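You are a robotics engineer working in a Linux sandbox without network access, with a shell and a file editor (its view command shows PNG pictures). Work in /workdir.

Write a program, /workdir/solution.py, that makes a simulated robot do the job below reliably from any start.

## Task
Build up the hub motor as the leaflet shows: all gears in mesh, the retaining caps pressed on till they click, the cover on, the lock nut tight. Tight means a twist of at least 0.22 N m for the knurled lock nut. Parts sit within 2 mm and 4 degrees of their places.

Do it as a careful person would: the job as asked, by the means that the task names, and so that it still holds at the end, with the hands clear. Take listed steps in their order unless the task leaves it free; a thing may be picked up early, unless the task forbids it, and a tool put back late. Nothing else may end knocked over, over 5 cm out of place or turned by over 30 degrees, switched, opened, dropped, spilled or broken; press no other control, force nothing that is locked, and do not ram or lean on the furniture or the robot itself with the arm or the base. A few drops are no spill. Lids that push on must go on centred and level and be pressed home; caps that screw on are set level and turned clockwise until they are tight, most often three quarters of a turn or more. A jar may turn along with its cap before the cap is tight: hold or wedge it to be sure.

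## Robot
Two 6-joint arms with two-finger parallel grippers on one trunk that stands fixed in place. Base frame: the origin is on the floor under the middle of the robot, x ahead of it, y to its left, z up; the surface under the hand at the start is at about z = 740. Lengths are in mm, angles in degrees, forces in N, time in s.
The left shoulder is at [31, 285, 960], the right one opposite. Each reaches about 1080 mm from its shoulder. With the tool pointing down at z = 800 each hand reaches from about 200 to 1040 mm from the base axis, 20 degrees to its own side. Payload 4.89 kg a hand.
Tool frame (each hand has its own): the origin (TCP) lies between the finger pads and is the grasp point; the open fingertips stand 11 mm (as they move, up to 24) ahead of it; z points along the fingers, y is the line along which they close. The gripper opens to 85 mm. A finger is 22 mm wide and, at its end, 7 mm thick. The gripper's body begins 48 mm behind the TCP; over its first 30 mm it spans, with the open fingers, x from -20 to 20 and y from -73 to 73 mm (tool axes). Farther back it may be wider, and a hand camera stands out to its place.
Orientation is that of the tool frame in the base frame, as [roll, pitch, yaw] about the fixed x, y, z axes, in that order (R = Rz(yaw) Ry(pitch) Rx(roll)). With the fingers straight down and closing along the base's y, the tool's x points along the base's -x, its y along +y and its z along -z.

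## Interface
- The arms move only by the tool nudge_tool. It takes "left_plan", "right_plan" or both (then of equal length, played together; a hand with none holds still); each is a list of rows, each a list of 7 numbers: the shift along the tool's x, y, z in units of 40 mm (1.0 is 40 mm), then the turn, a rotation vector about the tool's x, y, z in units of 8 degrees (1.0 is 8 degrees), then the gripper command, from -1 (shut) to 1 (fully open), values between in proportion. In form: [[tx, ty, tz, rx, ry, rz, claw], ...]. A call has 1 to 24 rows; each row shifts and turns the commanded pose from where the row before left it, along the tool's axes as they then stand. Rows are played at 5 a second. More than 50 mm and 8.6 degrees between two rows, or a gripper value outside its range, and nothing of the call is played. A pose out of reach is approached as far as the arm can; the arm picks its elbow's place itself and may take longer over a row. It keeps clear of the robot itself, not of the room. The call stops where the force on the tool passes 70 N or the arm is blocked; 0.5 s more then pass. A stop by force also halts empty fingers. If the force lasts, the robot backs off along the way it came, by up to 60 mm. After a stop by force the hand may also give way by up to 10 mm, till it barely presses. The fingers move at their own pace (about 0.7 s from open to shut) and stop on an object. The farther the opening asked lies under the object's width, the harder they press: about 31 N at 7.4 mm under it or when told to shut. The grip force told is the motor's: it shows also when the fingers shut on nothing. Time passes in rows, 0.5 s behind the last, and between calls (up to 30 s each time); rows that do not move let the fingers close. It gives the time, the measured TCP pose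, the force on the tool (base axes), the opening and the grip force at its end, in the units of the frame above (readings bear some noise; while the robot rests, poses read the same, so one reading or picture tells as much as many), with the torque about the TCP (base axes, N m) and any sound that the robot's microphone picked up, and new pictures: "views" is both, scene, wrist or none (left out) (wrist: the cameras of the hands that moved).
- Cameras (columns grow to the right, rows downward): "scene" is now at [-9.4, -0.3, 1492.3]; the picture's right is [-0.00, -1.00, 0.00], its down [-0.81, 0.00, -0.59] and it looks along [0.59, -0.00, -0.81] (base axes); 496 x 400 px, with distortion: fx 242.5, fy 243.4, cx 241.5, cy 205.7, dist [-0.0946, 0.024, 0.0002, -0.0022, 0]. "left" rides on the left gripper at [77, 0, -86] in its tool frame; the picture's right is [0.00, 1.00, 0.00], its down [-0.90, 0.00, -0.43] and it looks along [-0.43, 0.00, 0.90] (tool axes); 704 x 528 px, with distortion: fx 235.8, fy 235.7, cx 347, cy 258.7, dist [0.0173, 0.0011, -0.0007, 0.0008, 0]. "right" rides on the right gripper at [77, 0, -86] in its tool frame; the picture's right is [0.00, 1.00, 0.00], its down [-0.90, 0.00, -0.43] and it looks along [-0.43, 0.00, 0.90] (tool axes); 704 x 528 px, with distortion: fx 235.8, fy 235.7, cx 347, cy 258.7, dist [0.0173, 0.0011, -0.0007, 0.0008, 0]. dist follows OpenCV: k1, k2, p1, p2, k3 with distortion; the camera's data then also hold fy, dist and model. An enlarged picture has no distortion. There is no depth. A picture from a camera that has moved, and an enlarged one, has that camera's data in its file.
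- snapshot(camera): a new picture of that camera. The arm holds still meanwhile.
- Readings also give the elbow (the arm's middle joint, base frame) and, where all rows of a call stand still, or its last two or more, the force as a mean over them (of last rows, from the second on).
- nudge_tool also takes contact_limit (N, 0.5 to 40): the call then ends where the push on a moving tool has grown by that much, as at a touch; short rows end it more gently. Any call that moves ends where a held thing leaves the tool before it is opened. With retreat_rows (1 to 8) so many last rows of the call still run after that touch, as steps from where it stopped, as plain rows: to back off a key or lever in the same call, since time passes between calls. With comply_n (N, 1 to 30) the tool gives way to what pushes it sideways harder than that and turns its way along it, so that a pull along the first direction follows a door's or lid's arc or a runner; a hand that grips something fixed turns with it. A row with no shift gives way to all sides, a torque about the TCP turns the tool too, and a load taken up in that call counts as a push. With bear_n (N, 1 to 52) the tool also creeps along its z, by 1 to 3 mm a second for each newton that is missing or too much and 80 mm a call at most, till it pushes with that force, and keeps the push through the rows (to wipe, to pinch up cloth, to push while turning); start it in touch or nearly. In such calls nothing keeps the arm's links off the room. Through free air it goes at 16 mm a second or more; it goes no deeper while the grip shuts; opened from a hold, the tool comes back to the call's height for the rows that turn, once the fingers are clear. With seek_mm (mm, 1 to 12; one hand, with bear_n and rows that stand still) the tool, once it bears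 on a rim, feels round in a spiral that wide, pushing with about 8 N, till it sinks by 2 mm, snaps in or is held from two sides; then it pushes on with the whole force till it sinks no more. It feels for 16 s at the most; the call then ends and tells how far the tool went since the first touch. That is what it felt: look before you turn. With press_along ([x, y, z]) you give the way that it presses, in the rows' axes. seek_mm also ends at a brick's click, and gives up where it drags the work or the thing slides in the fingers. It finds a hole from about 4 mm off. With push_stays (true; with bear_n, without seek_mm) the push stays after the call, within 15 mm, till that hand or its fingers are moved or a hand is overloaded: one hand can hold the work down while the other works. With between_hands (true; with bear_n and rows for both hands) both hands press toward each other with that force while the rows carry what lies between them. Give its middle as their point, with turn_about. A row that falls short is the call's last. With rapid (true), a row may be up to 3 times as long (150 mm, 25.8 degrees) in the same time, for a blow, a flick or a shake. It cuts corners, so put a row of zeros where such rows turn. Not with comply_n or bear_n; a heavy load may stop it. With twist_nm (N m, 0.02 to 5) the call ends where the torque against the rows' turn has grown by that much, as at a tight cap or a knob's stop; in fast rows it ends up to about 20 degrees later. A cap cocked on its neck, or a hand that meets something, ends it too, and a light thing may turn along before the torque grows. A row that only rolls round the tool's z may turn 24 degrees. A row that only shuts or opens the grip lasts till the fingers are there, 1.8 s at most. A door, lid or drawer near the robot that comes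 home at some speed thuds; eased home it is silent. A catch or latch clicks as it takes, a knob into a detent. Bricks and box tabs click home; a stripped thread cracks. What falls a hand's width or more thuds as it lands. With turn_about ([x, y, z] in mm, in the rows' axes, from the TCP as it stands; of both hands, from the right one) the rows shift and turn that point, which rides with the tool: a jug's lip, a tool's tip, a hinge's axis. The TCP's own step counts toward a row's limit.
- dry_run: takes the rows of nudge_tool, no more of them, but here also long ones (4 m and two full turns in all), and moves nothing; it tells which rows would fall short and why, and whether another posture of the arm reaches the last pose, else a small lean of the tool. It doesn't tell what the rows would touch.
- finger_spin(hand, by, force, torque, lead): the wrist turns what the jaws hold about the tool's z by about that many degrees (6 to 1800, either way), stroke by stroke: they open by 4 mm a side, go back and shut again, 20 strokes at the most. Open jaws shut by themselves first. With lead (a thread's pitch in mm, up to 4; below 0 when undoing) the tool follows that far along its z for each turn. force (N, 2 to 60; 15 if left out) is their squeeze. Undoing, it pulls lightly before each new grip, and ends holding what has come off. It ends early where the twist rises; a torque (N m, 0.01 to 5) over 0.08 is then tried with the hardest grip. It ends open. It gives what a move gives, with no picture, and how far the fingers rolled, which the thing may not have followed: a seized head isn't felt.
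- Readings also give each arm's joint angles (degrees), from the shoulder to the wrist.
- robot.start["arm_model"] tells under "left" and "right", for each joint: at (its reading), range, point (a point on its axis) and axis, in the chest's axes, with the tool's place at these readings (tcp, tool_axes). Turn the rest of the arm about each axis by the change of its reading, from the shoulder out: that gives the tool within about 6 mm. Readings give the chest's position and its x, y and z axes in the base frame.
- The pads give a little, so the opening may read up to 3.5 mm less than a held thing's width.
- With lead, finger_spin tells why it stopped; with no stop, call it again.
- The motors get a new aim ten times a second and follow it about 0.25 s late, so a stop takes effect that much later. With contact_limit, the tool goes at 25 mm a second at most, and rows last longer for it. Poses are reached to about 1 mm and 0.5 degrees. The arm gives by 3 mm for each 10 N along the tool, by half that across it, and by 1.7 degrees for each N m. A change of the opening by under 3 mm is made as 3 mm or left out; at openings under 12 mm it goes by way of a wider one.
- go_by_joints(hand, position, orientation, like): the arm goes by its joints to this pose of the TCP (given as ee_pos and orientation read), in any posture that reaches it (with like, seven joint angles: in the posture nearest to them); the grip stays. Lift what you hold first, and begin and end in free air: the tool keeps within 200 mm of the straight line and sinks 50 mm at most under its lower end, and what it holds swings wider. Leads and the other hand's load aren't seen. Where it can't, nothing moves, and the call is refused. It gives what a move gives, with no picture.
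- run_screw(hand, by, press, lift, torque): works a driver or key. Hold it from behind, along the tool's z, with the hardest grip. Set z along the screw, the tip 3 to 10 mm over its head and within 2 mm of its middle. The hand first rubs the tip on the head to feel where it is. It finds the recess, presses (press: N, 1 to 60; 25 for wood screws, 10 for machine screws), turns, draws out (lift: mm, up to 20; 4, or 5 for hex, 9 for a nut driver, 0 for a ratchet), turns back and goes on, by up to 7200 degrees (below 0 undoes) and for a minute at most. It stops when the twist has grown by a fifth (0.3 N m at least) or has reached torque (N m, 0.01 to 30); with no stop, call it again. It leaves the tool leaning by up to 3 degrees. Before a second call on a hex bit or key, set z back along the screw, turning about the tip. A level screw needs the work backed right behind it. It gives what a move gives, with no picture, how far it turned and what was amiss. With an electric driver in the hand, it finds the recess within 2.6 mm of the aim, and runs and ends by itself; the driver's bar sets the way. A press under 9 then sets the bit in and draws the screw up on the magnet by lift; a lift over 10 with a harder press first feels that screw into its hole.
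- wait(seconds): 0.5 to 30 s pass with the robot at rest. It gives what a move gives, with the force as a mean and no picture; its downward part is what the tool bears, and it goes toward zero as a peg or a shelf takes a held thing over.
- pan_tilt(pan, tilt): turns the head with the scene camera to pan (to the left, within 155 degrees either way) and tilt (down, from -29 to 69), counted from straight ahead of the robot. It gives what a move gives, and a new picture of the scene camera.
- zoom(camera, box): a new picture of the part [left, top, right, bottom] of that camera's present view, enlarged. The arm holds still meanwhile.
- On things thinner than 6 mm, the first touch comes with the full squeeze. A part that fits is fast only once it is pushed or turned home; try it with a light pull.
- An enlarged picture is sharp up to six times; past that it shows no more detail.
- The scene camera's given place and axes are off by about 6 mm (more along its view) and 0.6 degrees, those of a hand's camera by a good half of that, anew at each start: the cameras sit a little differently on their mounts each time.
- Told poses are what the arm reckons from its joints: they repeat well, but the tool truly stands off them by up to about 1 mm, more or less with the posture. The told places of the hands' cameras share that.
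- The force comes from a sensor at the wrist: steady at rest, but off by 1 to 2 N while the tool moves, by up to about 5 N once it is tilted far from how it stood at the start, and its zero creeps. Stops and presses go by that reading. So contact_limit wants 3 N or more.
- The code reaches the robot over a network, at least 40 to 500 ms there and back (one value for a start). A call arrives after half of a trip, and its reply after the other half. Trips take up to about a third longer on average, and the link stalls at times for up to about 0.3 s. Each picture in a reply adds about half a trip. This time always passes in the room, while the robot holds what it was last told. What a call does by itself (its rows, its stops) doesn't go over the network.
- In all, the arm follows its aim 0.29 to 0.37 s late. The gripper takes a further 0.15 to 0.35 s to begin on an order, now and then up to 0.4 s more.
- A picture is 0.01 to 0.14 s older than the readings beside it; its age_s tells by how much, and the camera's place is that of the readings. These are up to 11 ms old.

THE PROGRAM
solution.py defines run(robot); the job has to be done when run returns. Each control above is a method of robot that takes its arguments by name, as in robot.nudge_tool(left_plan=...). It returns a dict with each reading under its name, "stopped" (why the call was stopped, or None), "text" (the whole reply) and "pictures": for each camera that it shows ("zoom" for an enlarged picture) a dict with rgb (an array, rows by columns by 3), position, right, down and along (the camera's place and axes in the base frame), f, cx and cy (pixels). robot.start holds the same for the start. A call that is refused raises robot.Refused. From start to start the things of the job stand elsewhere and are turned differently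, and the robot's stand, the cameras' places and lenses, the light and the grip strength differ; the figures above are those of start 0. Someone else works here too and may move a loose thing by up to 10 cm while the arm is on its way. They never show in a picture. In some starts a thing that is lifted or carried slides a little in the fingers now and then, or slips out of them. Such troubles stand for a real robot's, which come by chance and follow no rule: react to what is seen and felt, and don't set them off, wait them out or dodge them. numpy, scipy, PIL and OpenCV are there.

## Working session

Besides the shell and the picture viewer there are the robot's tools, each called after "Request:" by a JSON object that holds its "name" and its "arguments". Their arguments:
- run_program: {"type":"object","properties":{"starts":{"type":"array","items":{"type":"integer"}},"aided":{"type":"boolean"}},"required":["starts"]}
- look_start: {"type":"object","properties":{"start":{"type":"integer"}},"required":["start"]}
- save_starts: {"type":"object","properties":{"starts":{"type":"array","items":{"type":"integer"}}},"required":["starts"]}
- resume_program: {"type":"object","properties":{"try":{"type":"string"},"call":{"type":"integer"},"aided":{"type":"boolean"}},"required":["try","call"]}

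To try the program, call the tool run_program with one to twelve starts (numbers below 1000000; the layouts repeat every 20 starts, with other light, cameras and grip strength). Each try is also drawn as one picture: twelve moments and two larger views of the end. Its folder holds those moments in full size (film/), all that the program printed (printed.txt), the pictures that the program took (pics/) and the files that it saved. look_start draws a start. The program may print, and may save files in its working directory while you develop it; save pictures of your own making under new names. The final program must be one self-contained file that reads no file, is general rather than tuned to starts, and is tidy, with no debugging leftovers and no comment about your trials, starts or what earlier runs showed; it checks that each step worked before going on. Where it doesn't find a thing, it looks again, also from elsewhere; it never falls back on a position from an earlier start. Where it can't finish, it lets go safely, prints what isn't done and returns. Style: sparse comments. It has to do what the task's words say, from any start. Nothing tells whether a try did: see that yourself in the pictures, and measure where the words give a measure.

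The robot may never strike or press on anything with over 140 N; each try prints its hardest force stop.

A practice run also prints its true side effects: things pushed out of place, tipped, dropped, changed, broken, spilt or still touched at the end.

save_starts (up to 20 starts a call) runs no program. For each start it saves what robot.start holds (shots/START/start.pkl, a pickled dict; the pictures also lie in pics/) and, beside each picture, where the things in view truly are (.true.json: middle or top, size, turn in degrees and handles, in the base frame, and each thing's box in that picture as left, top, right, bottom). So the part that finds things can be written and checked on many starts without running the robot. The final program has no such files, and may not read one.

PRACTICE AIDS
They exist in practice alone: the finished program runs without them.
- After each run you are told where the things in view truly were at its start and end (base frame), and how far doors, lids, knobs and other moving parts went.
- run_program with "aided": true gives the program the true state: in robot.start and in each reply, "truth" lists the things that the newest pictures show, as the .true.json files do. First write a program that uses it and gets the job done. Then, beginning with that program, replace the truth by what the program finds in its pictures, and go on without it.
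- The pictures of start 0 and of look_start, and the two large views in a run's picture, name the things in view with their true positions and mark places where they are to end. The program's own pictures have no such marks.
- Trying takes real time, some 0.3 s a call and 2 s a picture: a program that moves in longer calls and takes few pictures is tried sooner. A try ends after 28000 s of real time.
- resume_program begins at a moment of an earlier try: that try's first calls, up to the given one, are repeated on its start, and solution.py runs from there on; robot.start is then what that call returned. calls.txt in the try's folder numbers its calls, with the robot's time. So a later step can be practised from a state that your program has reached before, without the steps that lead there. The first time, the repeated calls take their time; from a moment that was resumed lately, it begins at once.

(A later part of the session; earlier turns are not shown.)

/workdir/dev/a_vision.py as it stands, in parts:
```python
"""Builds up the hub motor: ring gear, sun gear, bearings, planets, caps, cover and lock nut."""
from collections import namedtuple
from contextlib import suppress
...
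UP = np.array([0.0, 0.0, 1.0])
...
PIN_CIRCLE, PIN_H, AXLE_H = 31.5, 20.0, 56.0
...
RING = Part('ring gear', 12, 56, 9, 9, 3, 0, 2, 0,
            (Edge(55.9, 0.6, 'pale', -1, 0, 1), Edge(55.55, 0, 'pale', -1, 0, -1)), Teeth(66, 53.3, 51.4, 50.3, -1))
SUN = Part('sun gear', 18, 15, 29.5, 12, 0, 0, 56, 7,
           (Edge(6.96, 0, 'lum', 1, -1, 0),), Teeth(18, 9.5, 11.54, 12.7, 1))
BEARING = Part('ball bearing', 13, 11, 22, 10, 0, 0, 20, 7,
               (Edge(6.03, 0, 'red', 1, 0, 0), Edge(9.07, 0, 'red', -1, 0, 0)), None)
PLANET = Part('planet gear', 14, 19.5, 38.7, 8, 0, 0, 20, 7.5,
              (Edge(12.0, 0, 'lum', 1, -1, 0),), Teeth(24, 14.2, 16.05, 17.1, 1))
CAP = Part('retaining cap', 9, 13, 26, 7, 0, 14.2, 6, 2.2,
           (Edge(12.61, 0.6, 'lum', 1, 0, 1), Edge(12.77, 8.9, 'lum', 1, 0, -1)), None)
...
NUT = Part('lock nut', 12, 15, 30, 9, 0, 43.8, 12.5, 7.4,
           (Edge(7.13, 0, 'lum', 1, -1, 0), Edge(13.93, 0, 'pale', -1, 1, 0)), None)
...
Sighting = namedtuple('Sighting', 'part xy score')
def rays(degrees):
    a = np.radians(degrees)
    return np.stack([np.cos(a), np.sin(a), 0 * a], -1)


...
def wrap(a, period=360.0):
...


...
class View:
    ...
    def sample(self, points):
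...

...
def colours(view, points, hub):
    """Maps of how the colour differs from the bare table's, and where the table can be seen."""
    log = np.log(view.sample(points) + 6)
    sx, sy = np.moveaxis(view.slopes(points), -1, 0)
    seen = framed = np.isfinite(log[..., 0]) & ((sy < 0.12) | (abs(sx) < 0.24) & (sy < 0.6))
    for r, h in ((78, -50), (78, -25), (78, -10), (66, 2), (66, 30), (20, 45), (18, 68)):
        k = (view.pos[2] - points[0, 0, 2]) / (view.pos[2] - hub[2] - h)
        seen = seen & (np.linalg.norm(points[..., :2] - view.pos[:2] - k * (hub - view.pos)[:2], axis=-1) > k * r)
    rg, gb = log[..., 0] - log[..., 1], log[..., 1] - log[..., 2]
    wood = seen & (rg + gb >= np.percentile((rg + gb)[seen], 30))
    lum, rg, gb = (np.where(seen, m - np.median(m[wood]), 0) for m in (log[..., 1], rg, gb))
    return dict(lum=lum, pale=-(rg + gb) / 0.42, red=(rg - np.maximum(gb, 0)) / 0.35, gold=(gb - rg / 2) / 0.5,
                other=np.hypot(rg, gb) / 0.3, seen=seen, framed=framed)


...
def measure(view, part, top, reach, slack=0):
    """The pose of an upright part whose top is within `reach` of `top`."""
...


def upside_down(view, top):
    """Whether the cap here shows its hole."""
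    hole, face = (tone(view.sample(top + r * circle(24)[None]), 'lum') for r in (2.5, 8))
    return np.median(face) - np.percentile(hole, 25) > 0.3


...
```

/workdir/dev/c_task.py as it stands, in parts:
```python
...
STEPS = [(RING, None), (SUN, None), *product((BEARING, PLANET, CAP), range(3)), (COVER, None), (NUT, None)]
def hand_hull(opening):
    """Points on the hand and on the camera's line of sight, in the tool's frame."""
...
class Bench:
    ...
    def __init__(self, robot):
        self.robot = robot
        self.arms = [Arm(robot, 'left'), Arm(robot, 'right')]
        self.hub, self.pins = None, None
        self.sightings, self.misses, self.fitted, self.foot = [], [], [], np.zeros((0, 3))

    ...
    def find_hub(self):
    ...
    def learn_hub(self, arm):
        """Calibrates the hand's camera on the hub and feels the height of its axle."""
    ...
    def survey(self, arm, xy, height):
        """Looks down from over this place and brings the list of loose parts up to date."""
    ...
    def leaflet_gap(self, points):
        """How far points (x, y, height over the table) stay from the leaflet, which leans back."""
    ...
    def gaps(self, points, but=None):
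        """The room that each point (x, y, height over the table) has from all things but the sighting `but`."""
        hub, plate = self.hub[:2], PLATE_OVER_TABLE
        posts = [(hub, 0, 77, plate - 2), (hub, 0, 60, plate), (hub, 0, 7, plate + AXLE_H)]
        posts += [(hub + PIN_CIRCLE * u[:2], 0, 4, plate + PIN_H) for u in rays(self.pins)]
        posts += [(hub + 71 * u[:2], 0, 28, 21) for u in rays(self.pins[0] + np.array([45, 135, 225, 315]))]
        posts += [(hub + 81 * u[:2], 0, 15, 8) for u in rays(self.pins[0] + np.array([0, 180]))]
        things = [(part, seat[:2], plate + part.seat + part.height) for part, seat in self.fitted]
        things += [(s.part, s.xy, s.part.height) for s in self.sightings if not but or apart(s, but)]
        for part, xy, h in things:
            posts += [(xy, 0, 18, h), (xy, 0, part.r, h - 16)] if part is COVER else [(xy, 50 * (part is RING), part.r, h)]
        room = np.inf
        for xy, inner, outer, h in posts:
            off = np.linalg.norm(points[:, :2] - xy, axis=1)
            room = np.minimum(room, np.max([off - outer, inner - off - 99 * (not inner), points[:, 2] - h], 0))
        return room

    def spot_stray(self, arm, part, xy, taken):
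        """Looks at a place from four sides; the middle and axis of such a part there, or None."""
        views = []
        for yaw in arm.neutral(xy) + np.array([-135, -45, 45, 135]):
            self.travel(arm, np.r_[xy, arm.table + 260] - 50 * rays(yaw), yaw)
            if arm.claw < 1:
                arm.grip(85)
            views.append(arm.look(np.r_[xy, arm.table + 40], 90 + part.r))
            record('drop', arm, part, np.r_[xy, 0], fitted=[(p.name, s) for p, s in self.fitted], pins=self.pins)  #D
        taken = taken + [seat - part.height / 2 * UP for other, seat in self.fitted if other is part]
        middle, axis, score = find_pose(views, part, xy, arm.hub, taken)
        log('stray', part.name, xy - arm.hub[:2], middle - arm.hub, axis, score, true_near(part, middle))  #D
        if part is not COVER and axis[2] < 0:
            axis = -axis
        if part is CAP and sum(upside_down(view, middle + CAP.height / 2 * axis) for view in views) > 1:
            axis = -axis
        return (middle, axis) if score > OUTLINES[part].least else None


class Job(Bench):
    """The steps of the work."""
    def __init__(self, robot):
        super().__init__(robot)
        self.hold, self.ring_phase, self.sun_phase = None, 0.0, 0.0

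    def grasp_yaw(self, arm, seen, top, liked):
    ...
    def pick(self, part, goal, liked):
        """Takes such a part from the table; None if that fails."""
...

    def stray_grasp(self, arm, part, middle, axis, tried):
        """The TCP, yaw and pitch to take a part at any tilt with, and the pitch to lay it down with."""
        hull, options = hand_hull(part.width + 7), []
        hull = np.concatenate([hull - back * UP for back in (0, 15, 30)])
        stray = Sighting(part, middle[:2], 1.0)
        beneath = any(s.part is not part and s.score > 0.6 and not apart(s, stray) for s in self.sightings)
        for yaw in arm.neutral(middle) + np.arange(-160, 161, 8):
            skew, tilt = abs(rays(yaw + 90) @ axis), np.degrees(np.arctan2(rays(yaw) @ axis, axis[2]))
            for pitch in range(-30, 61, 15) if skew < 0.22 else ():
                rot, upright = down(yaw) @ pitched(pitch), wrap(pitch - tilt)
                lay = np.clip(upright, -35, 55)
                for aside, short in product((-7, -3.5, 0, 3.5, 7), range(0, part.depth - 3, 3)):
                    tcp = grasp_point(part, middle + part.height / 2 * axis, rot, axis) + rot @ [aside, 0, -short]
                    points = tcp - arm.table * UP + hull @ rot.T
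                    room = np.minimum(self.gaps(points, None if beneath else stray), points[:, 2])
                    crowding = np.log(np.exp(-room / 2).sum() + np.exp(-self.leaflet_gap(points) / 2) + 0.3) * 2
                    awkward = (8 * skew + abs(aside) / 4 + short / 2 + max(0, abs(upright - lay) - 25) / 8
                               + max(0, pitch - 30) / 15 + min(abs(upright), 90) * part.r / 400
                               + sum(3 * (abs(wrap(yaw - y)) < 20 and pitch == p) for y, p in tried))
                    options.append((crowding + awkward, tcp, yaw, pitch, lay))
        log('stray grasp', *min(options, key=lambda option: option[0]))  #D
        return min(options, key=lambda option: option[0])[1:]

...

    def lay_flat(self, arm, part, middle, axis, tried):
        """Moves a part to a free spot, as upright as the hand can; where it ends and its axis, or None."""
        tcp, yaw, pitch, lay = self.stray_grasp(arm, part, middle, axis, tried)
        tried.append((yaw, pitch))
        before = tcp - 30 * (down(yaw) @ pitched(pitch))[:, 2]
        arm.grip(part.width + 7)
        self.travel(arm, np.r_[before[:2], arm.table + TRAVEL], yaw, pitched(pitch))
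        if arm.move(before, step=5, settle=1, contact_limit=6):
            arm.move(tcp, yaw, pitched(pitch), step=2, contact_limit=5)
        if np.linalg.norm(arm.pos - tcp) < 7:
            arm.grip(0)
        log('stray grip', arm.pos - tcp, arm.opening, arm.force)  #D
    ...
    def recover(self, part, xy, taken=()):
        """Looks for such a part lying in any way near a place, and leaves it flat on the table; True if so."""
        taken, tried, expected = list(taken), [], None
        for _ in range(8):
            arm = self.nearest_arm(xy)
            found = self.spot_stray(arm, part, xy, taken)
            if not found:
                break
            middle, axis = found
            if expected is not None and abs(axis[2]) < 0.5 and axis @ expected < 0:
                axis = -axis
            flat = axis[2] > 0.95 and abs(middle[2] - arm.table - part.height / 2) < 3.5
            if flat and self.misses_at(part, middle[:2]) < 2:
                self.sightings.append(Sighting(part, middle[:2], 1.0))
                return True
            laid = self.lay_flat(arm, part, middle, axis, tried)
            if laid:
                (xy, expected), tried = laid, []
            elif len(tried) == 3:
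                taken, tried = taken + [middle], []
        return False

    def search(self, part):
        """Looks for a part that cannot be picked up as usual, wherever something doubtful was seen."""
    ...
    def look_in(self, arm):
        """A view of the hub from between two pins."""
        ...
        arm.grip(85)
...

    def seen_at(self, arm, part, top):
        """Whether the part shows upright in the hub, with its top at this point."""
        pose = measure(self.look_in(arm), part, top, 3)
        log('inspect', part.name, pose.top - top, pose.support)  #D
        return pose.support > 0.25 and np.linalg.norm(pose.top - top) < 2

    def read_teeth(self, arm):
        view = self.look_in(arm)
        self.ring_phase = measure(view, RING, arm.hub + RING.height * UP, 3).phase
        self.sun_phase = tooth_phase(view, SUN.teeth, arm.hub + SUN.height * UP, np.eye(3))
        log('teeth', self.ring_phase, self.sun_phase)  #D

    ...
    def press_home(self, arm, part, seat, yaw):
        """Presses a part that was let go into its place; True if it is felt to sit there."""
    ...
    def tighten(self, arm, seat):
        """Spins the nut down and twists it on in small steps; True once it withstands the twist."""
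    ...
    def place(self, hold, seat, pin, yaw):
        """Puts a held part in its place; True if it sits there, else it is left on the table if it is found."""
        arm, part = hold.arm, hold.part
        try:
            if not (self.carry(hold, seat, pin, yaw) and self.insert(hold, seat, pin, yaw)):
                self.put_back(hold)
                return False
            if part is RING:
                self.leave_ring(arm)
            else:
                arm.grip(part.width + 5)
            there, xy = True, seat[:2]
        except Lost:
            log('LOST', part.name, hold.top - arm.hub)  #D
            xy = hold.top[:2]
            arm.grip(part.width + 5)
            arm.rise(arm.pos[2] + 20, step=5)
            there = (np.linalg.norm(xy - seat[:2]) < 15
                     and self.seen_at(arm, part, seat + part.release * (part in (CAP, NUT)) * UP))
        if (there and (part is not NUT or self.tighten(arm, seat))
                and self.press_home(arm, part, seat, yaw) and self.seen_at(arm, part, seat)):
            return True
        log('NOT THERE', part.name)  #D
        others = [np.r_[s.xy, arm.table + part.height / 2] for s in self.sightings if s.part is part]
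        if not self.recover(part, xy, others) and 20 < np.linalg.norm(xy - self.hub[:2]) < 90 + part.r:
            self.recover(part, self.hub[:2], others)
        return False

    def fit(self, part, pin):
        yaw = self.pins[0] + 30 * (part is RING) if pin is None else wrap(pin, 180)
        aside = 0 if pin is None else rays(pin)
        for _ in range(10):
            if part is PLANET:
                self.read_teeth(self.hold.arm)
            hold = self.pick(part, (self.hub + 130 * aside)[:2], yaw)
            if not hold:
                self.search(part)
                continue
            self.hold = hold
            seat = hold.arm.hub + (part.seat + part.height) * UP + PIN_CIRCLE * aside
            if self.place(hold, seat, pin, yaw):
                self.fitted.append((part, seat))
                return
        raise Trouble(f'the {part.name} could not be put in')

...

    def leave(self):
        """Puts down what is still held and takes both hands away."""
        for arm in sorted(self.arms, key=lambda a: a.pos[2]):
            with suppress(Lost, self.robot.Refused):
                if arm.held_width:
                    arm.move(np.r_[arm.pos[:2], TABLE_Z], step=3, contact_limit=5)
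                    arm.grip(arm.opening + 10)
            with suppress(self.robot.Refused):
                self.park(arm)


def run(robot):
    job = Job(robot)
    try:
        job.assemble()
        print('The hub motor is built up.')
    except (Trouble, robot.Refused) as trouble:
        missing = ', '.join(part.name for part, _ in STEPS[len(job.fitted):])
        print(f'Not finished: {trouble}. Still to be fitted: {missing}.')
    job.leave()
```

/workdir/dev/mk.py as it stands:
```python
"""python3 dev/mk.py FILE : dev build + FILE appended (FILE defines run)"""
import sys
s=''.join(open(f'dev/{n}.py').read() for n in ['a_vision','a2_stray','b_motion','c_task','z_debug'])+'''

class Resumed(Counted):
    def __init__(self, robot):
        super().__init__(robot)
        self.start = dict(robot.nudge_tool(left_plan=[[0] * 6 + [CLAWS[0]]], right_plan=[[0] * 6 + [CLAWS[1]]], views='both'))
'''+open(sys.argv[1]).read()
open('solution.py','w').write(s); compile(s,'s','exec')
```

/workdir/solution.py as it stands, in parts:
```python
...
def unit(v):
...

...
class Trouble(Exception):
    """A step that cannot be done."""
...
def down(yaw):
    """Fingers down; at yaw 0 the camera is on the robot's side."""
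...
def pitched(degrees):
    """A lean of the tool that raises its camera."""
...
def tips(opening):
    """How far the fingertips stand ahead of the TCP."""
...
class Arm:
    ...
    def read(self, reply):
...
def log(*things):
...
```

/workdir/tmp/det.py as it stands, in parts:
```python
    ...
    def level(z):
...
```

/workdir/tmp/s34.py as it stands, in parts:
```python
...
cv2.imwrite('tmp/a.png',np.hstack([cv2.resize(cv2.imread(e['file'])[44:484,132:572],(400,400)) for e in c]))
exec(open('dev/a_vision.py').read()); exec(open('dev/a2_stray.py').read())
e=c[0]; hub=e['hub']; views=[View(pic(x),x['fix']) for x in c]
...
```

```bash
cd /workdir && python3 - <<'E'
def rep(a,b,n=1):
    global s
    assert s.count(a)>=1,a
    assert n is None or s.count(a)==n,(a,s.count(a))
    s=s.replace(a,b)
s=open('dev/a_vision.py').read()
rep('''def upside_down(''','''def shows(view, part, top):
    """Whether the part is seen upright with its top at this point."""
    pose = measure(view, part, top, 3)
    log('inspect', part.name, pose.top - top, pose.support)  #D
    return pose.support > 0.3 and np.linalg.norm(pose.top - top) < 2


def upside_down(''')
rep("from collections import namedtuple","from collections import Counter, namedtuple")
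rep("""    log = np.log(view.sample(points) + 6)""","""    level = np.log(view.sample(points) + 6)""")
rep("np.isfinite(log[..., 0])","np.isfinite(level[..., 0])")
rep("rg, gb = log[..., 0] - log[..., 1], log[..., 1] - log[..., 2]","rg, gb = level[..., 0] - level[..., 1], level[..., 1] - level[..., 2]")
rep("for m in (log[..., 1], rg, gb)","for m in (level[..., 1], rg, gb)")
open('dev/a_vision.py','w').write(s)

s=open('dev/c_task.py').read()
rep("self.sightings, self.misses, self.fitted, self.foot = [], [], [], np.zeros((0, 3))","self.sightings, self.misses, self.fitted, self.foot = [], [], {}, np.zeros((0, 3))")
rep("for part, seat in self.fitted]","for (part, _), seat in self.fitted.items()]")
rep("for p, s in self.fitted]","for (p, _), s in self.fitted.items()]")
rep("for other, seat in self.fitted if other is part]","for (other, _), seat in self.fitted.items() if other is part]")
rep("        self.hold, self.ring_phase, self.sun_phase = None, 0.0, 0.0\n","        self.last_arm, self.ring_phase, self.sun_phase, self.tried = None, 0.0, 0.0, []\n")
rep("def stray_grasp(self, arm, part, middle, axis, tried):","def stray_grasp(self, arm, part, middle, axis):")
rep("""        stray = Sighting(part, middle[:2], 1.0)
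""","""        stray = Sighting(part, middle[:2], 1.0)
        tried = [(yaw, pitch) for place, yaw, pitch in self.tried if np.linalg.norm(place - middle) < 5]
""")
rep("np.log(np.exp(-room / 2).sum() + np.exp(-self.leaflet_gap(points) / 2) + 0.3) * 2","np.log(np.exp(-room).sum() + np.exp(-self.leaflet_gap(points)) + 0.1) * 1.5")
rep("def lay_flat(self, arm, part, middle, axis, tried):","def lay_flat(self, arm, part, middle, axis):")
rep("""self.stray_grasp(arm, part, middle, axis, tried)
        tried.append((yaw, pitch))""","""self.stray_grasp(arm, part, middle, axis)
        self.tried.append((middle, yaw, pitch))""")
rep("taken, tried, expected = list(taken), [], None","taken, failures, expected = list(taken), 0, None")
rep("""            laid = self.lay_flat(arm, part, middle, axis, tried)
            if laid:
                (xy, expected), tried = laid, []
            elif len(tried) == 3:
                taken, tried = taken + [middle], []
""","""            laid = self.lay_flat(arm, part, middle, axis)
            failures += not laid
            if laid:
                xy, expected = laid
            elif failures % 3 == 0:
                taken.append(middle)
""")
a=s.index("    def seen_at("); b=s.index("    def read_teeth(")
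s=s[:a]+s[b:]
rep("""                     and self.seen_at(arm, part, seat + part.release * (part in (CAP, NUT)) * UP))
        if (there and (part is not NUT or self.tighten(arm, seat))
                and self.press_home(arm, part, seat, yaw) and self.seen_at(arm, part, seat)):
            return True
""","""                     and shows(self.look_in(arm), part, seat + part.release * (part in (CAP, NUT)) * UP))
        if there and (part is not NUT or self.tighten(arm, seat)) and self.press_home(arm, part, seat, yaw):
            view = self.look_in(arm)
            self.fitted = {step: top for step, top in self.fitted.items() if step[0] is not part or shows(view, part, top)}
            if shows(view, part, seat):
                return True
""")
a=s.index("    def fit("); b=s.index("    def leave(")
s=s[:a]+'''    def fit(self, part, k):
        """One go at a step; `k` numbers the pin, if the part goes on one."""
        pin = None if k is None else self.pins[k]
        yaw = self.pins[0] + 30 * (part is RING) if pin is None else wrap(pin, 180)
        aside = 0 if pin is None else rays(pin)
        if part is PLANET:
            self.read_teeth(self.last_arm)
        hold = self.pick(part, (self.hub + 130 * aside)[:2], yaw)
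        if not hold:
            self.search(part)
            return
        self.last_arm = hold.arm
        seat = hold.arm.hub + (part.seat + part.height) * UP + PIN_CIRCLE * aside
        if self.place(hold, seat, pin, yaw):
            self.fitted[part, k] = seat

    def steps_left(self):
        return [step for step in STEPS if step not in self.fitted]

    def assemble(self):
        self.find_hub()
        for arm in self.arms:
            self.learn_hub(arm)
            for dx in (-130, 120):
                self.survey(arm, self.hub[:2] + [dx, 200 * arm.sign], 320)
        goes = Counter()
        while self.steps_left():
            part, k = self.steps_left()[0]
            goes[part, k] += 1
            if goes[part, k] > 10:
                raise Trouble(f'the {part.name} could not be put in')
            self.fit(part, k)

'''+s[b:]
rep("for part, _ in STEPS[len(job.fitted):])","for part, _ in job.steps_left())")
open('dev/c_task.py','w').write(s)
E
python3 dev/mk.py dev/x_faults.py; cat > tmp/t_grasp.py <<'E'
import time,types
exec(open('solution.py').read()); log=lambda *a: None
job=Job.__new__(Job); job.hub=np.array([656.,-50,802]); job.pins=np.array([0,120,-120.]); job.sightings=[]; job.foot=np.zeros((0,3)); job.tried=[]
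arm=Arm.__new__(Arm); arm.sign=-1; arm.table=740; arm.hub=job.hub
print(len(hand_hull(30)))
def go(part,m,a,fitted):
    job.fitted={(p,k):job.hub+(p.seat+p.height)*UP+(0 if k is None else 31.5*rays(job.pins[k])) for p,k in fitted}; job.tried=[]
    m=job.hub+m; a=unit(np.array(a,float))
    for _ in range(4):
        t0=time.time(); tcp,yaw,pitch,lay=job.stray_grasp(arm,part,m,a); job.tried.append((m,yaw,pitch))
        rot=down(yaw)@pitched(pitch); pts=tcp-740*UP+hand_hull(part.width+7)@rot.T
        print(part.name,(rot.T@(tcp+tips(part.width)*rot[:,2]-m)).round(1),round(yaw),pitch,round(lay),job.gaps(pts).min().round(1),round(time.time()-t0,1))
go(SUN,[24.6,-21.6,12.8],[1,0,0],[(RING,None)])
go(BEARING,[2.9,24.8,10.2],[.75,.65,0],[(RING,None),(SUN,None),(BEARING,0)])
go(BEARING,[16.1,17.3,11],[.62,.78,0],[(RING,None),(SUN,None),(BEARING,0)])
go(SUN,[-16,-28,9],[0,0,1],[(RING,None)])
go(SUN,[14,-28,9],[0,0,1],[(RING,None)])
go(PLANET,[-10.1,30.9,15.3],[.38,.15,.91],[(RING,None),(SUN,None),(BEARING,0),(BEARING,1),(BEARING,2),(PLANET,0)])
go(CAP,[-200,30,-49],[1,0,0],[])
E
python3 tmp/t_grasp.py
```

```text
173
sun gear [0. 0. 3.] 179 -30 55 -1.6 0.2
sun gear [-0. -0.  3.] 3 30 -35 -2.0 0.2
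sun gear [-0.  0.  3.] 3 45 -35 -2.3 0.2
sun gear [-0.  0.  0.] 179 -15 55 -1.2 0.2
ball bearing [-0.4 -0.  -2.8] -137 -30 55 -0.3 0.2
ball bearing [ 0.4 -0.  -2.6] 39 45 -35 -0.6 0.2
ball bearing [ 0.4 -0.  -2.8] 39 30 -35 -0.5 0.2
ball bearing [ 6.5 -0.1  3.1] -129 -15 55 -1.1 0.3
ball bearing [ 0.4  0.1 -2.8] 62 30 -35 -0.6 0.3
ball bearing [-0.4 -0.1 -2.8] -122 -30 55 -1.1 0.3
ball bearing [ 0.3  0.1 -2.7] 62 45 -35 -0.2 0.3
ball bearing [-0.5  0.  -2.9] -130 -15 55 -1.8 0.3
sun gear [-3.5  0.   3. ] 59 0 0 1.8 1.8
sun gear [-3.5  0.   3. ] 59 15 15 2.3 1.8
sun gear [-0.  0.  0.] 59 30 30 3.2 1.8
sun gear [-0. -0.  0.] -117 -30 -30 3.1 1.9
sun gear [0. 0. 3.] 122 0 0 -0.8 1.8
sun gear [3.5 0.  3. ] -78 0 0 -0.2 1.8
sun gear [ 3.5 -0.   3. ] -46 0 0 -1.0 1.8
sun gear [ 7. -0. -3.] 122 15 15 3.4 1.8
planet gear [-0.3  0.4 -1.9] -128 -30 -9 1.2 0.5
planet gear [ 0.2  0.4 -1.9] -128 -15 6 1.4 0.5
planet gear [ 0.3 -0.4 -1.9] 48 30 8 0.9 0.5
planet gear [-3.7 -0.4 -2. ] 48 15 -7 0.5 0.5
retaining cap [-0.4  0.   2.8] 0 30 -35 23.8 0.2
retaining cap [0.5 0.  2.9] 184 -15 55 24.7 0.2
retaining cap [3.1 0.  2.6] 0 45 -35 13.8 0.2
retaining cap [-0.5  0.   2.9] 0 15 -35 43.1 0.2
```

```bash
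cd /workdir && sed -i 's/+ 0.1) \* 1.5/+ 0.1) * 2.5/' dev/c_task.py && python3 dev/mk.py dev/x_faults.py && python3 tmp/t_grasp.py | sed -n '2,3p;6,7p;14,23p'
```

```text
sun gear [-0.  0. -3.] 179 -15 55 -0.5 0.2
sun gear [-7.  0.  0.] 179 -30 55 -0.5 0.2
ball bearing [ 7.4  0.1 -2.6] 47 45 -35 1.4 0.3
ball bearing [-0.4 -0.  -2.8] -137 -30 55 -0.3 0.3
sun gear [-7.  0.  0.] 59 0 0 4.8 1.8
sun gear [-0. -0. -3.] 59 30 30 5.8 1.8
sun gear [-3.5  0.   0. ] 59 15 15 3.0 1.8
sun gear [ 0. -0. -3.] -117 -30 -30 4.6 1.8
sun gear [ 7. -0. -3.] 122 15 15 3.4 1.8
sun gear [-3.5 -0.   3. ] 130 0 0 -0.1 1.8
sun gear [ 7.  0. -3.] 114 30 30 2.0 1.8
sun gear [7. 0. 0.] -46 30 30 1.6 1.8
planet gear [-0.3  0.4 -1.9] -128 -30 -9 1.2 0.5
planet gear [ 3.7  0.4 -1.9] -128 -15 6 2.0 0.5
```

Request:
{"name": "run_program", "arguments": {"starts": [64,65,72,74,75,76,77,78], "aided": true}}

```text
start 64: the program ran to its end; ended at 1810 s after 687 calls; force stops 1, the hardest at 70 N; side effects: none; picture: runs/019_start64/film.png
truly, at the start (base frame, mm): ring gear middle [428.0, 6.0, 746.0], turned 149.0 degrees; sun gear middle [360.0, 171.0, 749.0], turned 25.0 degrees; ball bearing middle [736.0, -159.0, 746.0], turned -44.0 degrees; planet gear middle [719.0, -4.0, 747.0], turned -66.0 degrees; ball bearing middle [639.0, -373.0, 746.0], turned -172.0 degrees; planet gear middle [681.0, -222.0, 747.0], turned 160.0 degrees; ball bearing middle [687.0, -133.0, 746.0], turned -93.0 degrees; planet gear middle [770.0, -305.0, 747.0], turned -8.0 degrees; side cover middle [717.0, 112.0, 760.0], turned -82.0 degrees; retaining cap middle [692.0, -303.0, 744.0], turned -69.0 degrees; retaining cap middle [491.0, -423.0, 744.0], turned -126.0 degrees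; retaining cap middle [587.0, -241.0, 744.0], turned 103.0 degrees; knurled lock nut middle [582.0, 290.0, 746.0], turned -122.0 degrees; leaflet middle [920.0, -90.0, 873.0], turned -90.0 degrees
truly, at the end (base frame, mm): ring gear middle [606.0, -50.0, 808.0], turned 146.0 degrees; sun gear middle [606.0, -50.0, 811.0], turned -37.0 degrees; ball bearing middle [637.0, -50.0, 808.0], turned -45.0 degrees; planet gear middle [719.0, -4.0, 747.0], turned -66.0 degrees; ball bearing middle [590.0, -23.0, 808.0], turned -178.0 degrees; planet gear middle [681.0, -222.0, 747.0], turned 160.0 degrees; ball bearing middle [616.0, -26.0, 813.0], turned -99.0 degrees; planet gear middle [770.0, -305.0, 747.0], turned -8.0 degrees; side cover middle [717.0, 112.0, 760.0], turned -82.0 degrees; retaining cap middle [692.0, -303.0, 744.0], turned -69.0 degrees; retaining cap middle [491.0, -423.0, 744.0], turned -126.0 degrees; retaining cap middle [587.0, -241.0, 744.0], turned 103.0 degrees; knurled lock nut middle [582.0, 290.0, 746.0], turned -122.0 degrees; battery cell middle [591.0, -770.0, 781.0], turned -90.0 degrees
F sun over; F ball hub; Not finished: no ball bearing was found that could be picked up. Still to be fitted: ball bearing, planet gear, planet gear, planet gear, retaining cap, retaining cap, retaining cap, side cover, lock nut.

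start 65: the program ran to its end; ended at 1315 s after 700 calls; force stops 0; side effects: none; picture: runs/019_start65/film.png
truly, at the start (base frame, mm): ring gear middle [517.0, 60.0, 746.0], turned 151.0 degrees; sun gear middle [617.0, 190.0, 749.0], turned 60.0 degrees; ball bearing middle [757.0, -190.0, 746.0], turned 103.0 degrees; planet gear middle [680.0, -302.0, 747.0], turned -66.0 degrees; ball bearing middle [587.0, -234.0, 746.0], turned -169.0 degrees; planet gear middle [800.0, -18.0, 747.0], turned 157.0 degrees; ball bearing middle [656.0, -157.0, 746.0], turned 37.0 degrees; planet gear middle [755.0, -387.0, 747.0], turned 26.0 degrees; side cover middle [761.0, 179.0, 760.0], turned -178.0 degrees; retaining cap middle [784.0, -333.0, 744.0], turned 0.0 degrees; retaining cap middle [498.0, -343.0, 744.0], turned 119.0 degrees; retaining cap middle [555.0, -305.0, 744.0], turned -120.0 degrees; knurled lock nut middle [551.0, 217.0, 746.0], turned -129.0 degrees
truly, at the end (base frame, mm): ring gear middle [656.0, -50.0, 808.0], turned 169.0 degrees; sun gear middle [656.0, -50.0, 811.0], turned 0.0 degrees; ball bearing middle [687.0, -50.0, 808.0], turned 100.0 degrees; planet gear middle [640.0, -23.0, 809.0], turned -68.0 degrees; ball bearing middle [640.0, -77.0, 808.0], turned -166.0 degrees; planet gear middle [687.0, -50.0, 809.0], turned 158.0 degrees; ball bearing middle [640.0, -23.0, 808.0], turned -110.0 degrees; planet gear middle [641.0, -77.0, 809.0], turned 22.0 degrees; side cover middle [656.0, -50.0, 825.0], turned -178.0 degrees; retaining cap middle [688.0, -50.0, 821.0], turned -11.0 degrees; retaining cap middle [640.0, -77.0, 821.0], turned 118.0 degrees; retaining cap middle [640.0, -23.0,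 821.0], turned -119.0 degrees; knurled lock nut middle [656.0, -50.0, 852.0], turned 110.0 degrees
F sun over; F lock hub; The hub motor is built up.

start 72: the program ran to its end; ended at 1669 s after 855 calls; force stops 0; side effects: none; picture: runs/019_start72/film.png
truly, at the start (base frame, mm): ring gear middle [591.0, 220.0, 746.0], turned -90.0 degrees; sun gear middle [449.0, 165.0, 749.0], turned 105.0 degrees; ball bearing middle [592.0, -227.0, 746.0], turned -14.0 degrees; planet gear middle [690.0, -45.0, 747.0], turned -156.0 degrees; ball bearing middle [727.0, -162.0, 746.0], turned -126.0 degrees; planet gear middle [485.0, -36.0, 747.0], turned 115.0 degrees; ball bearing middle [591.0, -143.0, 746.0], turned 149.0 degrees; planet gear middle [584.0, -83.0, 747.0], turned 139.0 degrees; side cover middle [743.0, 236.0, 760.0], turned -102.0 degrees; retaining cap middle [783.0, -252.0, 744.0], turned -23.0 degrees; retaining cap middle [655.0, -203.0, 744.0], turned -167.0 degrees; retaining cap middle [651.0, -264.0, 744.0], turned -49.0 degrees; knurled lock nut middle [749.0, 56.0, 746.0], turned -168.0 degrees
truly, at the end (base frame, mm): ring gear middle [606.0, 50.0, 808.0], turned -110.0 degrees; sun gear middle [606.0, 50.0, 811.0], turned 81.0 degrees; ball bearing middle [590.0, 23.0, 808.0], turned -15.0 degrees; planet gear middle [638.0, 50.0, 809.0], turned -84.0 degrees; ball bearing middle [638.0, 50.0, 808.0], turned -125.0 degrees; planet gear middle [590.0, 77.0, 809.0], turned -24.0 degrees; ball bearing middle [590.0, 77.0, 808.0], turned 149.0 degrees; planet gear middle [590.0, 23.0, 809.0], turned -114.0 degrees; side cover middle [606.0, 50.0, 825.0], turned -102.0 degrees; retaining cap middle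 [590.0, 77.0, 821.0], turned -24.0 degrees; retaining cap middle [638.0, 50.0, 821.0], turned -133.0 degrees; retaining cap middle [590.0, 23.0, 821.0], turned -48.0 degrees; knurled lock nut middle [606.0, 50.0, 852.0], turned -177.0 degrees; battery cell middle [591.0, -670.0, 781.0], turned -90.0 degrees; battery cell middle [641.0, -670.0, 781.0], turned -90.0 degrees; battery cell middle [591.0, -720.0, 781.0], turned -90.0 degrees
F sun hub; F planet over; F planet hub; F retaining way; The hub motor is built up.

start 74: the program ran to its end; ended at 1437 s after 720 calls; force stops 0; side effects: none; picture: runs/019_start74/film.png
truly, at the start (base frame, mm): ring gear middle [378.0, 120.0, 746.0], turned 141.0 degrees; sun gear middle [541.0, 343.0, 749.0], turned 63.0 degrees; ball bearing middle [538.0, -336.0, 746.0], turned -20.0 degrees; planet gear middle [686.0, -37.0, 747.0], turned -136.0 degrees; ball bearing middle [643.0, -334.0, 746.0], turned 159.0 degrees; planet gear middle [656.0, -175.0, 747.0], turned 136.0 degrees; ball bearing middle [724.0, -222.0, 746.0], turned -41.0 degrees; planet gear middle [462.0, -139.0, 747.0], turned -142.0 degrees; side cover middle [657.0, 184.0, 760.0], turned -83.0 degrees; retaining cap middle [607.0, -280.0, 744.0], turned 93.0 degrees; retaining cap middle [351.0, -92.0, 744.0], turned -78.0 degrees; retaining cap middle [528.0, -184.0, 744.0], turned 159.0 degrees; knurled lock nut middle [647.0, 365.0, 746.0], turned -42.0 degrees; leaflet middle [870.0, -40.0, 873.0], turned -90.0 degrees
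truly, at the end (base frame, mm): ring gear middle [556.0, 0.0, 808.0], turned 141.0 degrees; sun gear middle [556.0, 0.0, 811.0], turned 60.0 degrees; ball bearing middle [540.0, -27.0, 808.0], turned -76.0 degrees; planet gear middle [587.0, 0.0, 809.0], turned -144.0 degrees; ball bearing middle [540.0, 27.0, 808.0], turned 162.0 degrees; planet gear middle [540.0, -27.0, 809.0], turned -8.0 degrees; ball bearing middle [588.0, 0.0, 808.0], turned -43.0 degrees; planet gear middle [541.0, 27.0, 809.0], turned -143.0 degrees; side cover middle [557.0, 0.0, 825.0], turned -82.0 degrees; retaining cap middle [540.0, -27.0, 821.0], turned 93.0 degrees; retaining cap middle [540.0, 27.0, 821.0], turned -76.0 degrees; retaining cap middle [588.0, 0.0, 821.0], turned 160.0 degrees; knurled lock nut middle [556.0, 0.0, 852.0], turned -51.0 degrees; battery cell middle [541.0, -720.0, 781.0], turned -90.0 degrees; battery cell middle [591.0, -720.0, 781.0], turned -90.0 degrees; battery cell middle [541.0, -770.0, 781.0], turned -90.0 degrees
F ball hub; F planet way; The hub motor is built up.

start 75: the program ran to its end; ended at 1808 s after 862 calls; force stops 0; side effects: none; picture: runs/019_start75/film.png
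truly, at the start (base frame, mm): ring gear middle [605.0, 427.0, 746.0], turned -175.0 degrees; sun gear middle [502.0, 306.0, 749.0], turned -13.0 degrees; ball bearing middle [655.0, -248.0, 746.0], turned -136.0 degrees; planet gear middle [809.0, -27.0, 747.0], turned -2.0 degrees; ball bearing middle [811.0, -115.0, 746.0], turned 20.0 degrees; planet gear middle [695.0, -105.0, 747.0], turned 32.0 degrees; ball bearing middle [854.0, -255.0, 746.0], turned -28.0 degrees; planet gear middle [607.0, -311.0, 747.0], turned -76.0 degrees; side cover middle [750.0, 274.0, 760.0], turned 83.0 degrees; retaining cap middle [757.0, -114.0, 744.0], turned 79.0 degrees; retaining cap middle [500.0, -182.0, 744.0], turned -34.0 degrees; retaining cap middle [777.0, 117.0, 744.0], turned 74.0 degrees; knurled lock nut middle [648.0, 163.0, 746.0], turned 51.0 degrees
truly, at the end (base frame, mm): ring gear middle [656.0, 50.0, 808.0], turned -174.0 degrees; sun gear middle [656.0, 50.0, 811.0], turned 179.0 degrees; ball bearing middle [640.0, 23.0, 808.0], turned -142.0 degrees; planet gear middle [688.0, 50.0, 809.0], turned -8.0 degrees; ball bearing middle [640.0, 77.0, 808.0], turned 57.0 degrees; planet gear middle [640.0, 77.0, 809.0], turned 23.0 degrees; ball bearing middle [688.0, 50.0, 808.0], turned -28.0 degrees; planet gear middle [640.0, 23.0, 809.0], turned -82.0 degrees; side cover middle [656.0, 50.0, 825.0], turned 85.0 degrees; retaining cap middle [640.0, 77.0, 821.0], turned 80.0 degrees; retaining cap middle [640.0, 23.0, 821.0], turned -35.0 degrees; retaining cap middle [688.0, 50.0, 821.0], turned 75.0 degrees; knurled lock nut middle [656.0, 50.0, 852.0], turned -146.0 degrees; battery cell middle [641.0, -670.0, 781.0], turned -90.0 degrees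; battery cell middle [691.0, -670.0, 781.0], turned -90.0 degrees; battery cell middle [641.0, -720.0, 781.0], turned -90.0 degrees
F sun over; F ball hub; F ball over; F lock hub; The hub motor is built up.

start 76: the program ran to its end; ended at 1439 s after 761 calls; force stops 0; side effects: none; picture: runs/019_start76/film.png
truly, at the start (base frame, mm): ring gear middle [423.0, 61.0, 746.0], turned 122.0 degrees; sun gear middle [386.0, 190.0, 749.0], turned 39.0 degrees; ball bearing middle [377.0, -323.0, 746.0], turned 108.0 degrees; planet gear middle [495.0, -374.0, 747.0], turned -62.0 degrees; ball bearing middle [405.0, -257.0, 746.0], turned -143.0 degrees; planet gear middle [398.0, -66.0, 747.0], turned 81.0 degrees; ball bearing middle [616.0, -300.0, 746.0], turned 131.0 degrees; planet gear middle [722.0, -59.0, 747.0], turned 121.0 degrees; side cover middle [693.0, 54.0, 760.0], turned -91.0 degrees; retaining cap middle [393.0, -162.0, 744.0], turned -64.0 degrees; retaining cap middle [695.0, -326.0, 744.0], turned 88.0 degrees; retaining cap middle [522.0, -179.0, 744.0], turned -98.0 degrees; knurled lock nut middle [651.0, 216.0, 746.0], turned 35.0 degrees
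truly, at the end (base frame, mm): ring gear middle [556.0, -50.0, 808.0], turned 142.0 degrees; sun gear middle [556.0, -50.0, 811.0], turned 42.0 degrees; ball bearing middle [540.0, -77.0, 808.0], turned -112.0 degrees; planet gear middle [541.0, -77.0, 809.0], turned -69.0 degrees; ball bearing middle [540.0, -23.0, 808.0], turned -43.0 degrees; planet gear middle [540.0, -23.0, 809.0], turned 82.0 degrees; ball bearing middle [587.0, -50.0, 808.0], turned 134.0 degrees; planet gear middle [587.0, -50.0, 809.0], turned 156.0 degrees; side cover middle [557.0, -50.0, 825.0], turned -91.0 degrees; retaining cap middle [540.0, -23.0, 821.0], turned -65.0 degrees; retaining cap middle [588.0, -50.0, 821.0], turned 87.0 degrees; retaining cap middle [540.0, -77.0, 821.0], turned 27.0 degrees; knurled lock nut middle [556.0, -50.0, 852.0], turned 24.0 degrees; battery cell middle [541.0, -770.0, 781.0], turned -90.0 degrees; battery cell middle [591.0, -770.0, 781.0], turned -90.0 degrees
F ring over; F ball over; F ball hub; F retaining hub; The hub motor is built up.

start 77: the program ran to its end; ended at 2267 s after 915 calls; force stops 0; side effects: none; picture: runs/019_start77/film.png
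truly, at the start (base frame, mm): ring gear middle [499.0, 126.0, 746.0], turned 176.0 degrees; sun gear middle [541.0, 390.0, 749.0], turned 155.0 degrees; ball bearing middle [785.0, -305.0, 746.0], turned -115.0 degrees; planet gear middle [679.0, -284.0, 747.0], turned 99.0 degrees; ball bearing middle [417.0, -70.0, 746.0], turned 152.0 degrees; planet gear middle [595.0, -257.0, 747.0], turned -41.0 degrees; ball bearing middle [673.0, -150.0, 746.0], turned -179.0 degrees; planet gear middle [586.0, -140.0, 747.0], turned -82.0 degrees; side cover middle [690.0, 174.0, 760.0], turned -87.0 degrees; retaining cap middle [489.0, -103.0, 744.0], turned -179.0 degrees; retaining cap middle [723.0, 33.0, 744.0], turned 28.0 degrees; retaining cap middle [356.0, -116.0, 744.0], turned -158.0 degrees; knurled lock nut middle [603.0, 340.0, 746.0], turned 158.0 degrees
truly, at the end (base frame, mm): 
F sun over; F ball hub; F ball way; Not finished: no ball bearing was found that could be picked up. Still to be fitted: ball bearing, planet gear, planet gear, planet gear, retaining cap, retaining cap, retaining cap, side cover, lock nut.

start 78: the program ran to its end; ended at 1256 s after 651 calls; force stops 0; side effects: none; picture: runs/019_start78/film.png
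truly, at the start (base frame, mm): ring gear middle [529.0, 431.0, 746.0], turned -68.0 degrees; sun gear middle [701.0, 73.0, 749.0], turned -75.0 degrees; ball bearing middle [606.0, -176.0, 746.0], turned -27.0 degrees; planet gear middle [690.0, -35.0, 747.0], turned -33.0 degrees; ball bearing middle [739.0, -205.0, 746.0], turned 69.0 degrees; planet gear middle [383.0, 23.0, 747.0], turned 143.0 degrees; ball bearing middle [585.0, -311.0, 746.0], turned 63.0 degrees; planet gear middle [614.0, -115.0, 747.0], turned 90.0 degrees; side cover middle [653.0, 220.0, 760.0], turned -97.0 degrees; retaining cap middle [513.0, 166.0, 744.0], turned -20.0 degrees; retaining cap middle [494.0, -122.0, 744.0], turned -9.0 degrees; retaining cap middle [500.0, -195.0, 744.0], turned -57.0 degrees; knurled lock nut middle [533.0, 215.0, 746.0], turned 8.0 degrees; leaflet middle [876.0, 5.0, 873.0], turned -91.0 degrees
truly, at the end (base frame, mm): ring gear middle [556.0, 50.0, 808.0], turned -71.0 degrees; sun gear middle [556.0, 50.0, 811.0], turned -80.0 degrees; ball bearing middle [540.0, 78.0, 808.0], turned -25.0 degrees; planet gear middle [587.0, 50.0, 809.0], turned -39.0 degrees; ball bearing middle [587.0, 50.0, 808.0], turned 66.0 degrees; planet gear middle [541.0, 78.0, 809.0], turned 143.0 degrees; ball bearing middle [540.0, 23.0, 808.0], turned 50.0 degrees; planet gear middle [541.0, 23.0, 809.0], turned 98.0 degrees; side cover middle [556.0, 51.0, 825.0], turned -97.0 degrees; retaining cap middle [587.0, 50.0, 821.0], turned 56.0 degrees; retaining cap middle [540.0, 77.0, 821.0], turned -7.0 degrees; retaining cap middle [540.0, 23.0, 821.0], turned -50.0 degrees; knurled lock nut middle [556.0, 50.0, 852.0], turned -2.0 degrees; battery cell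 middle [541.0, -670.0, 781.0], turned -90.0 degrees; battery cell middle [591.0, -670.0, 781.0], turned -90.0 degrees; battery cell middle [541.0, -720.0, 781.0], turned -90.0 degrees
F ball way; F planet over; The hub motor is built up.
```

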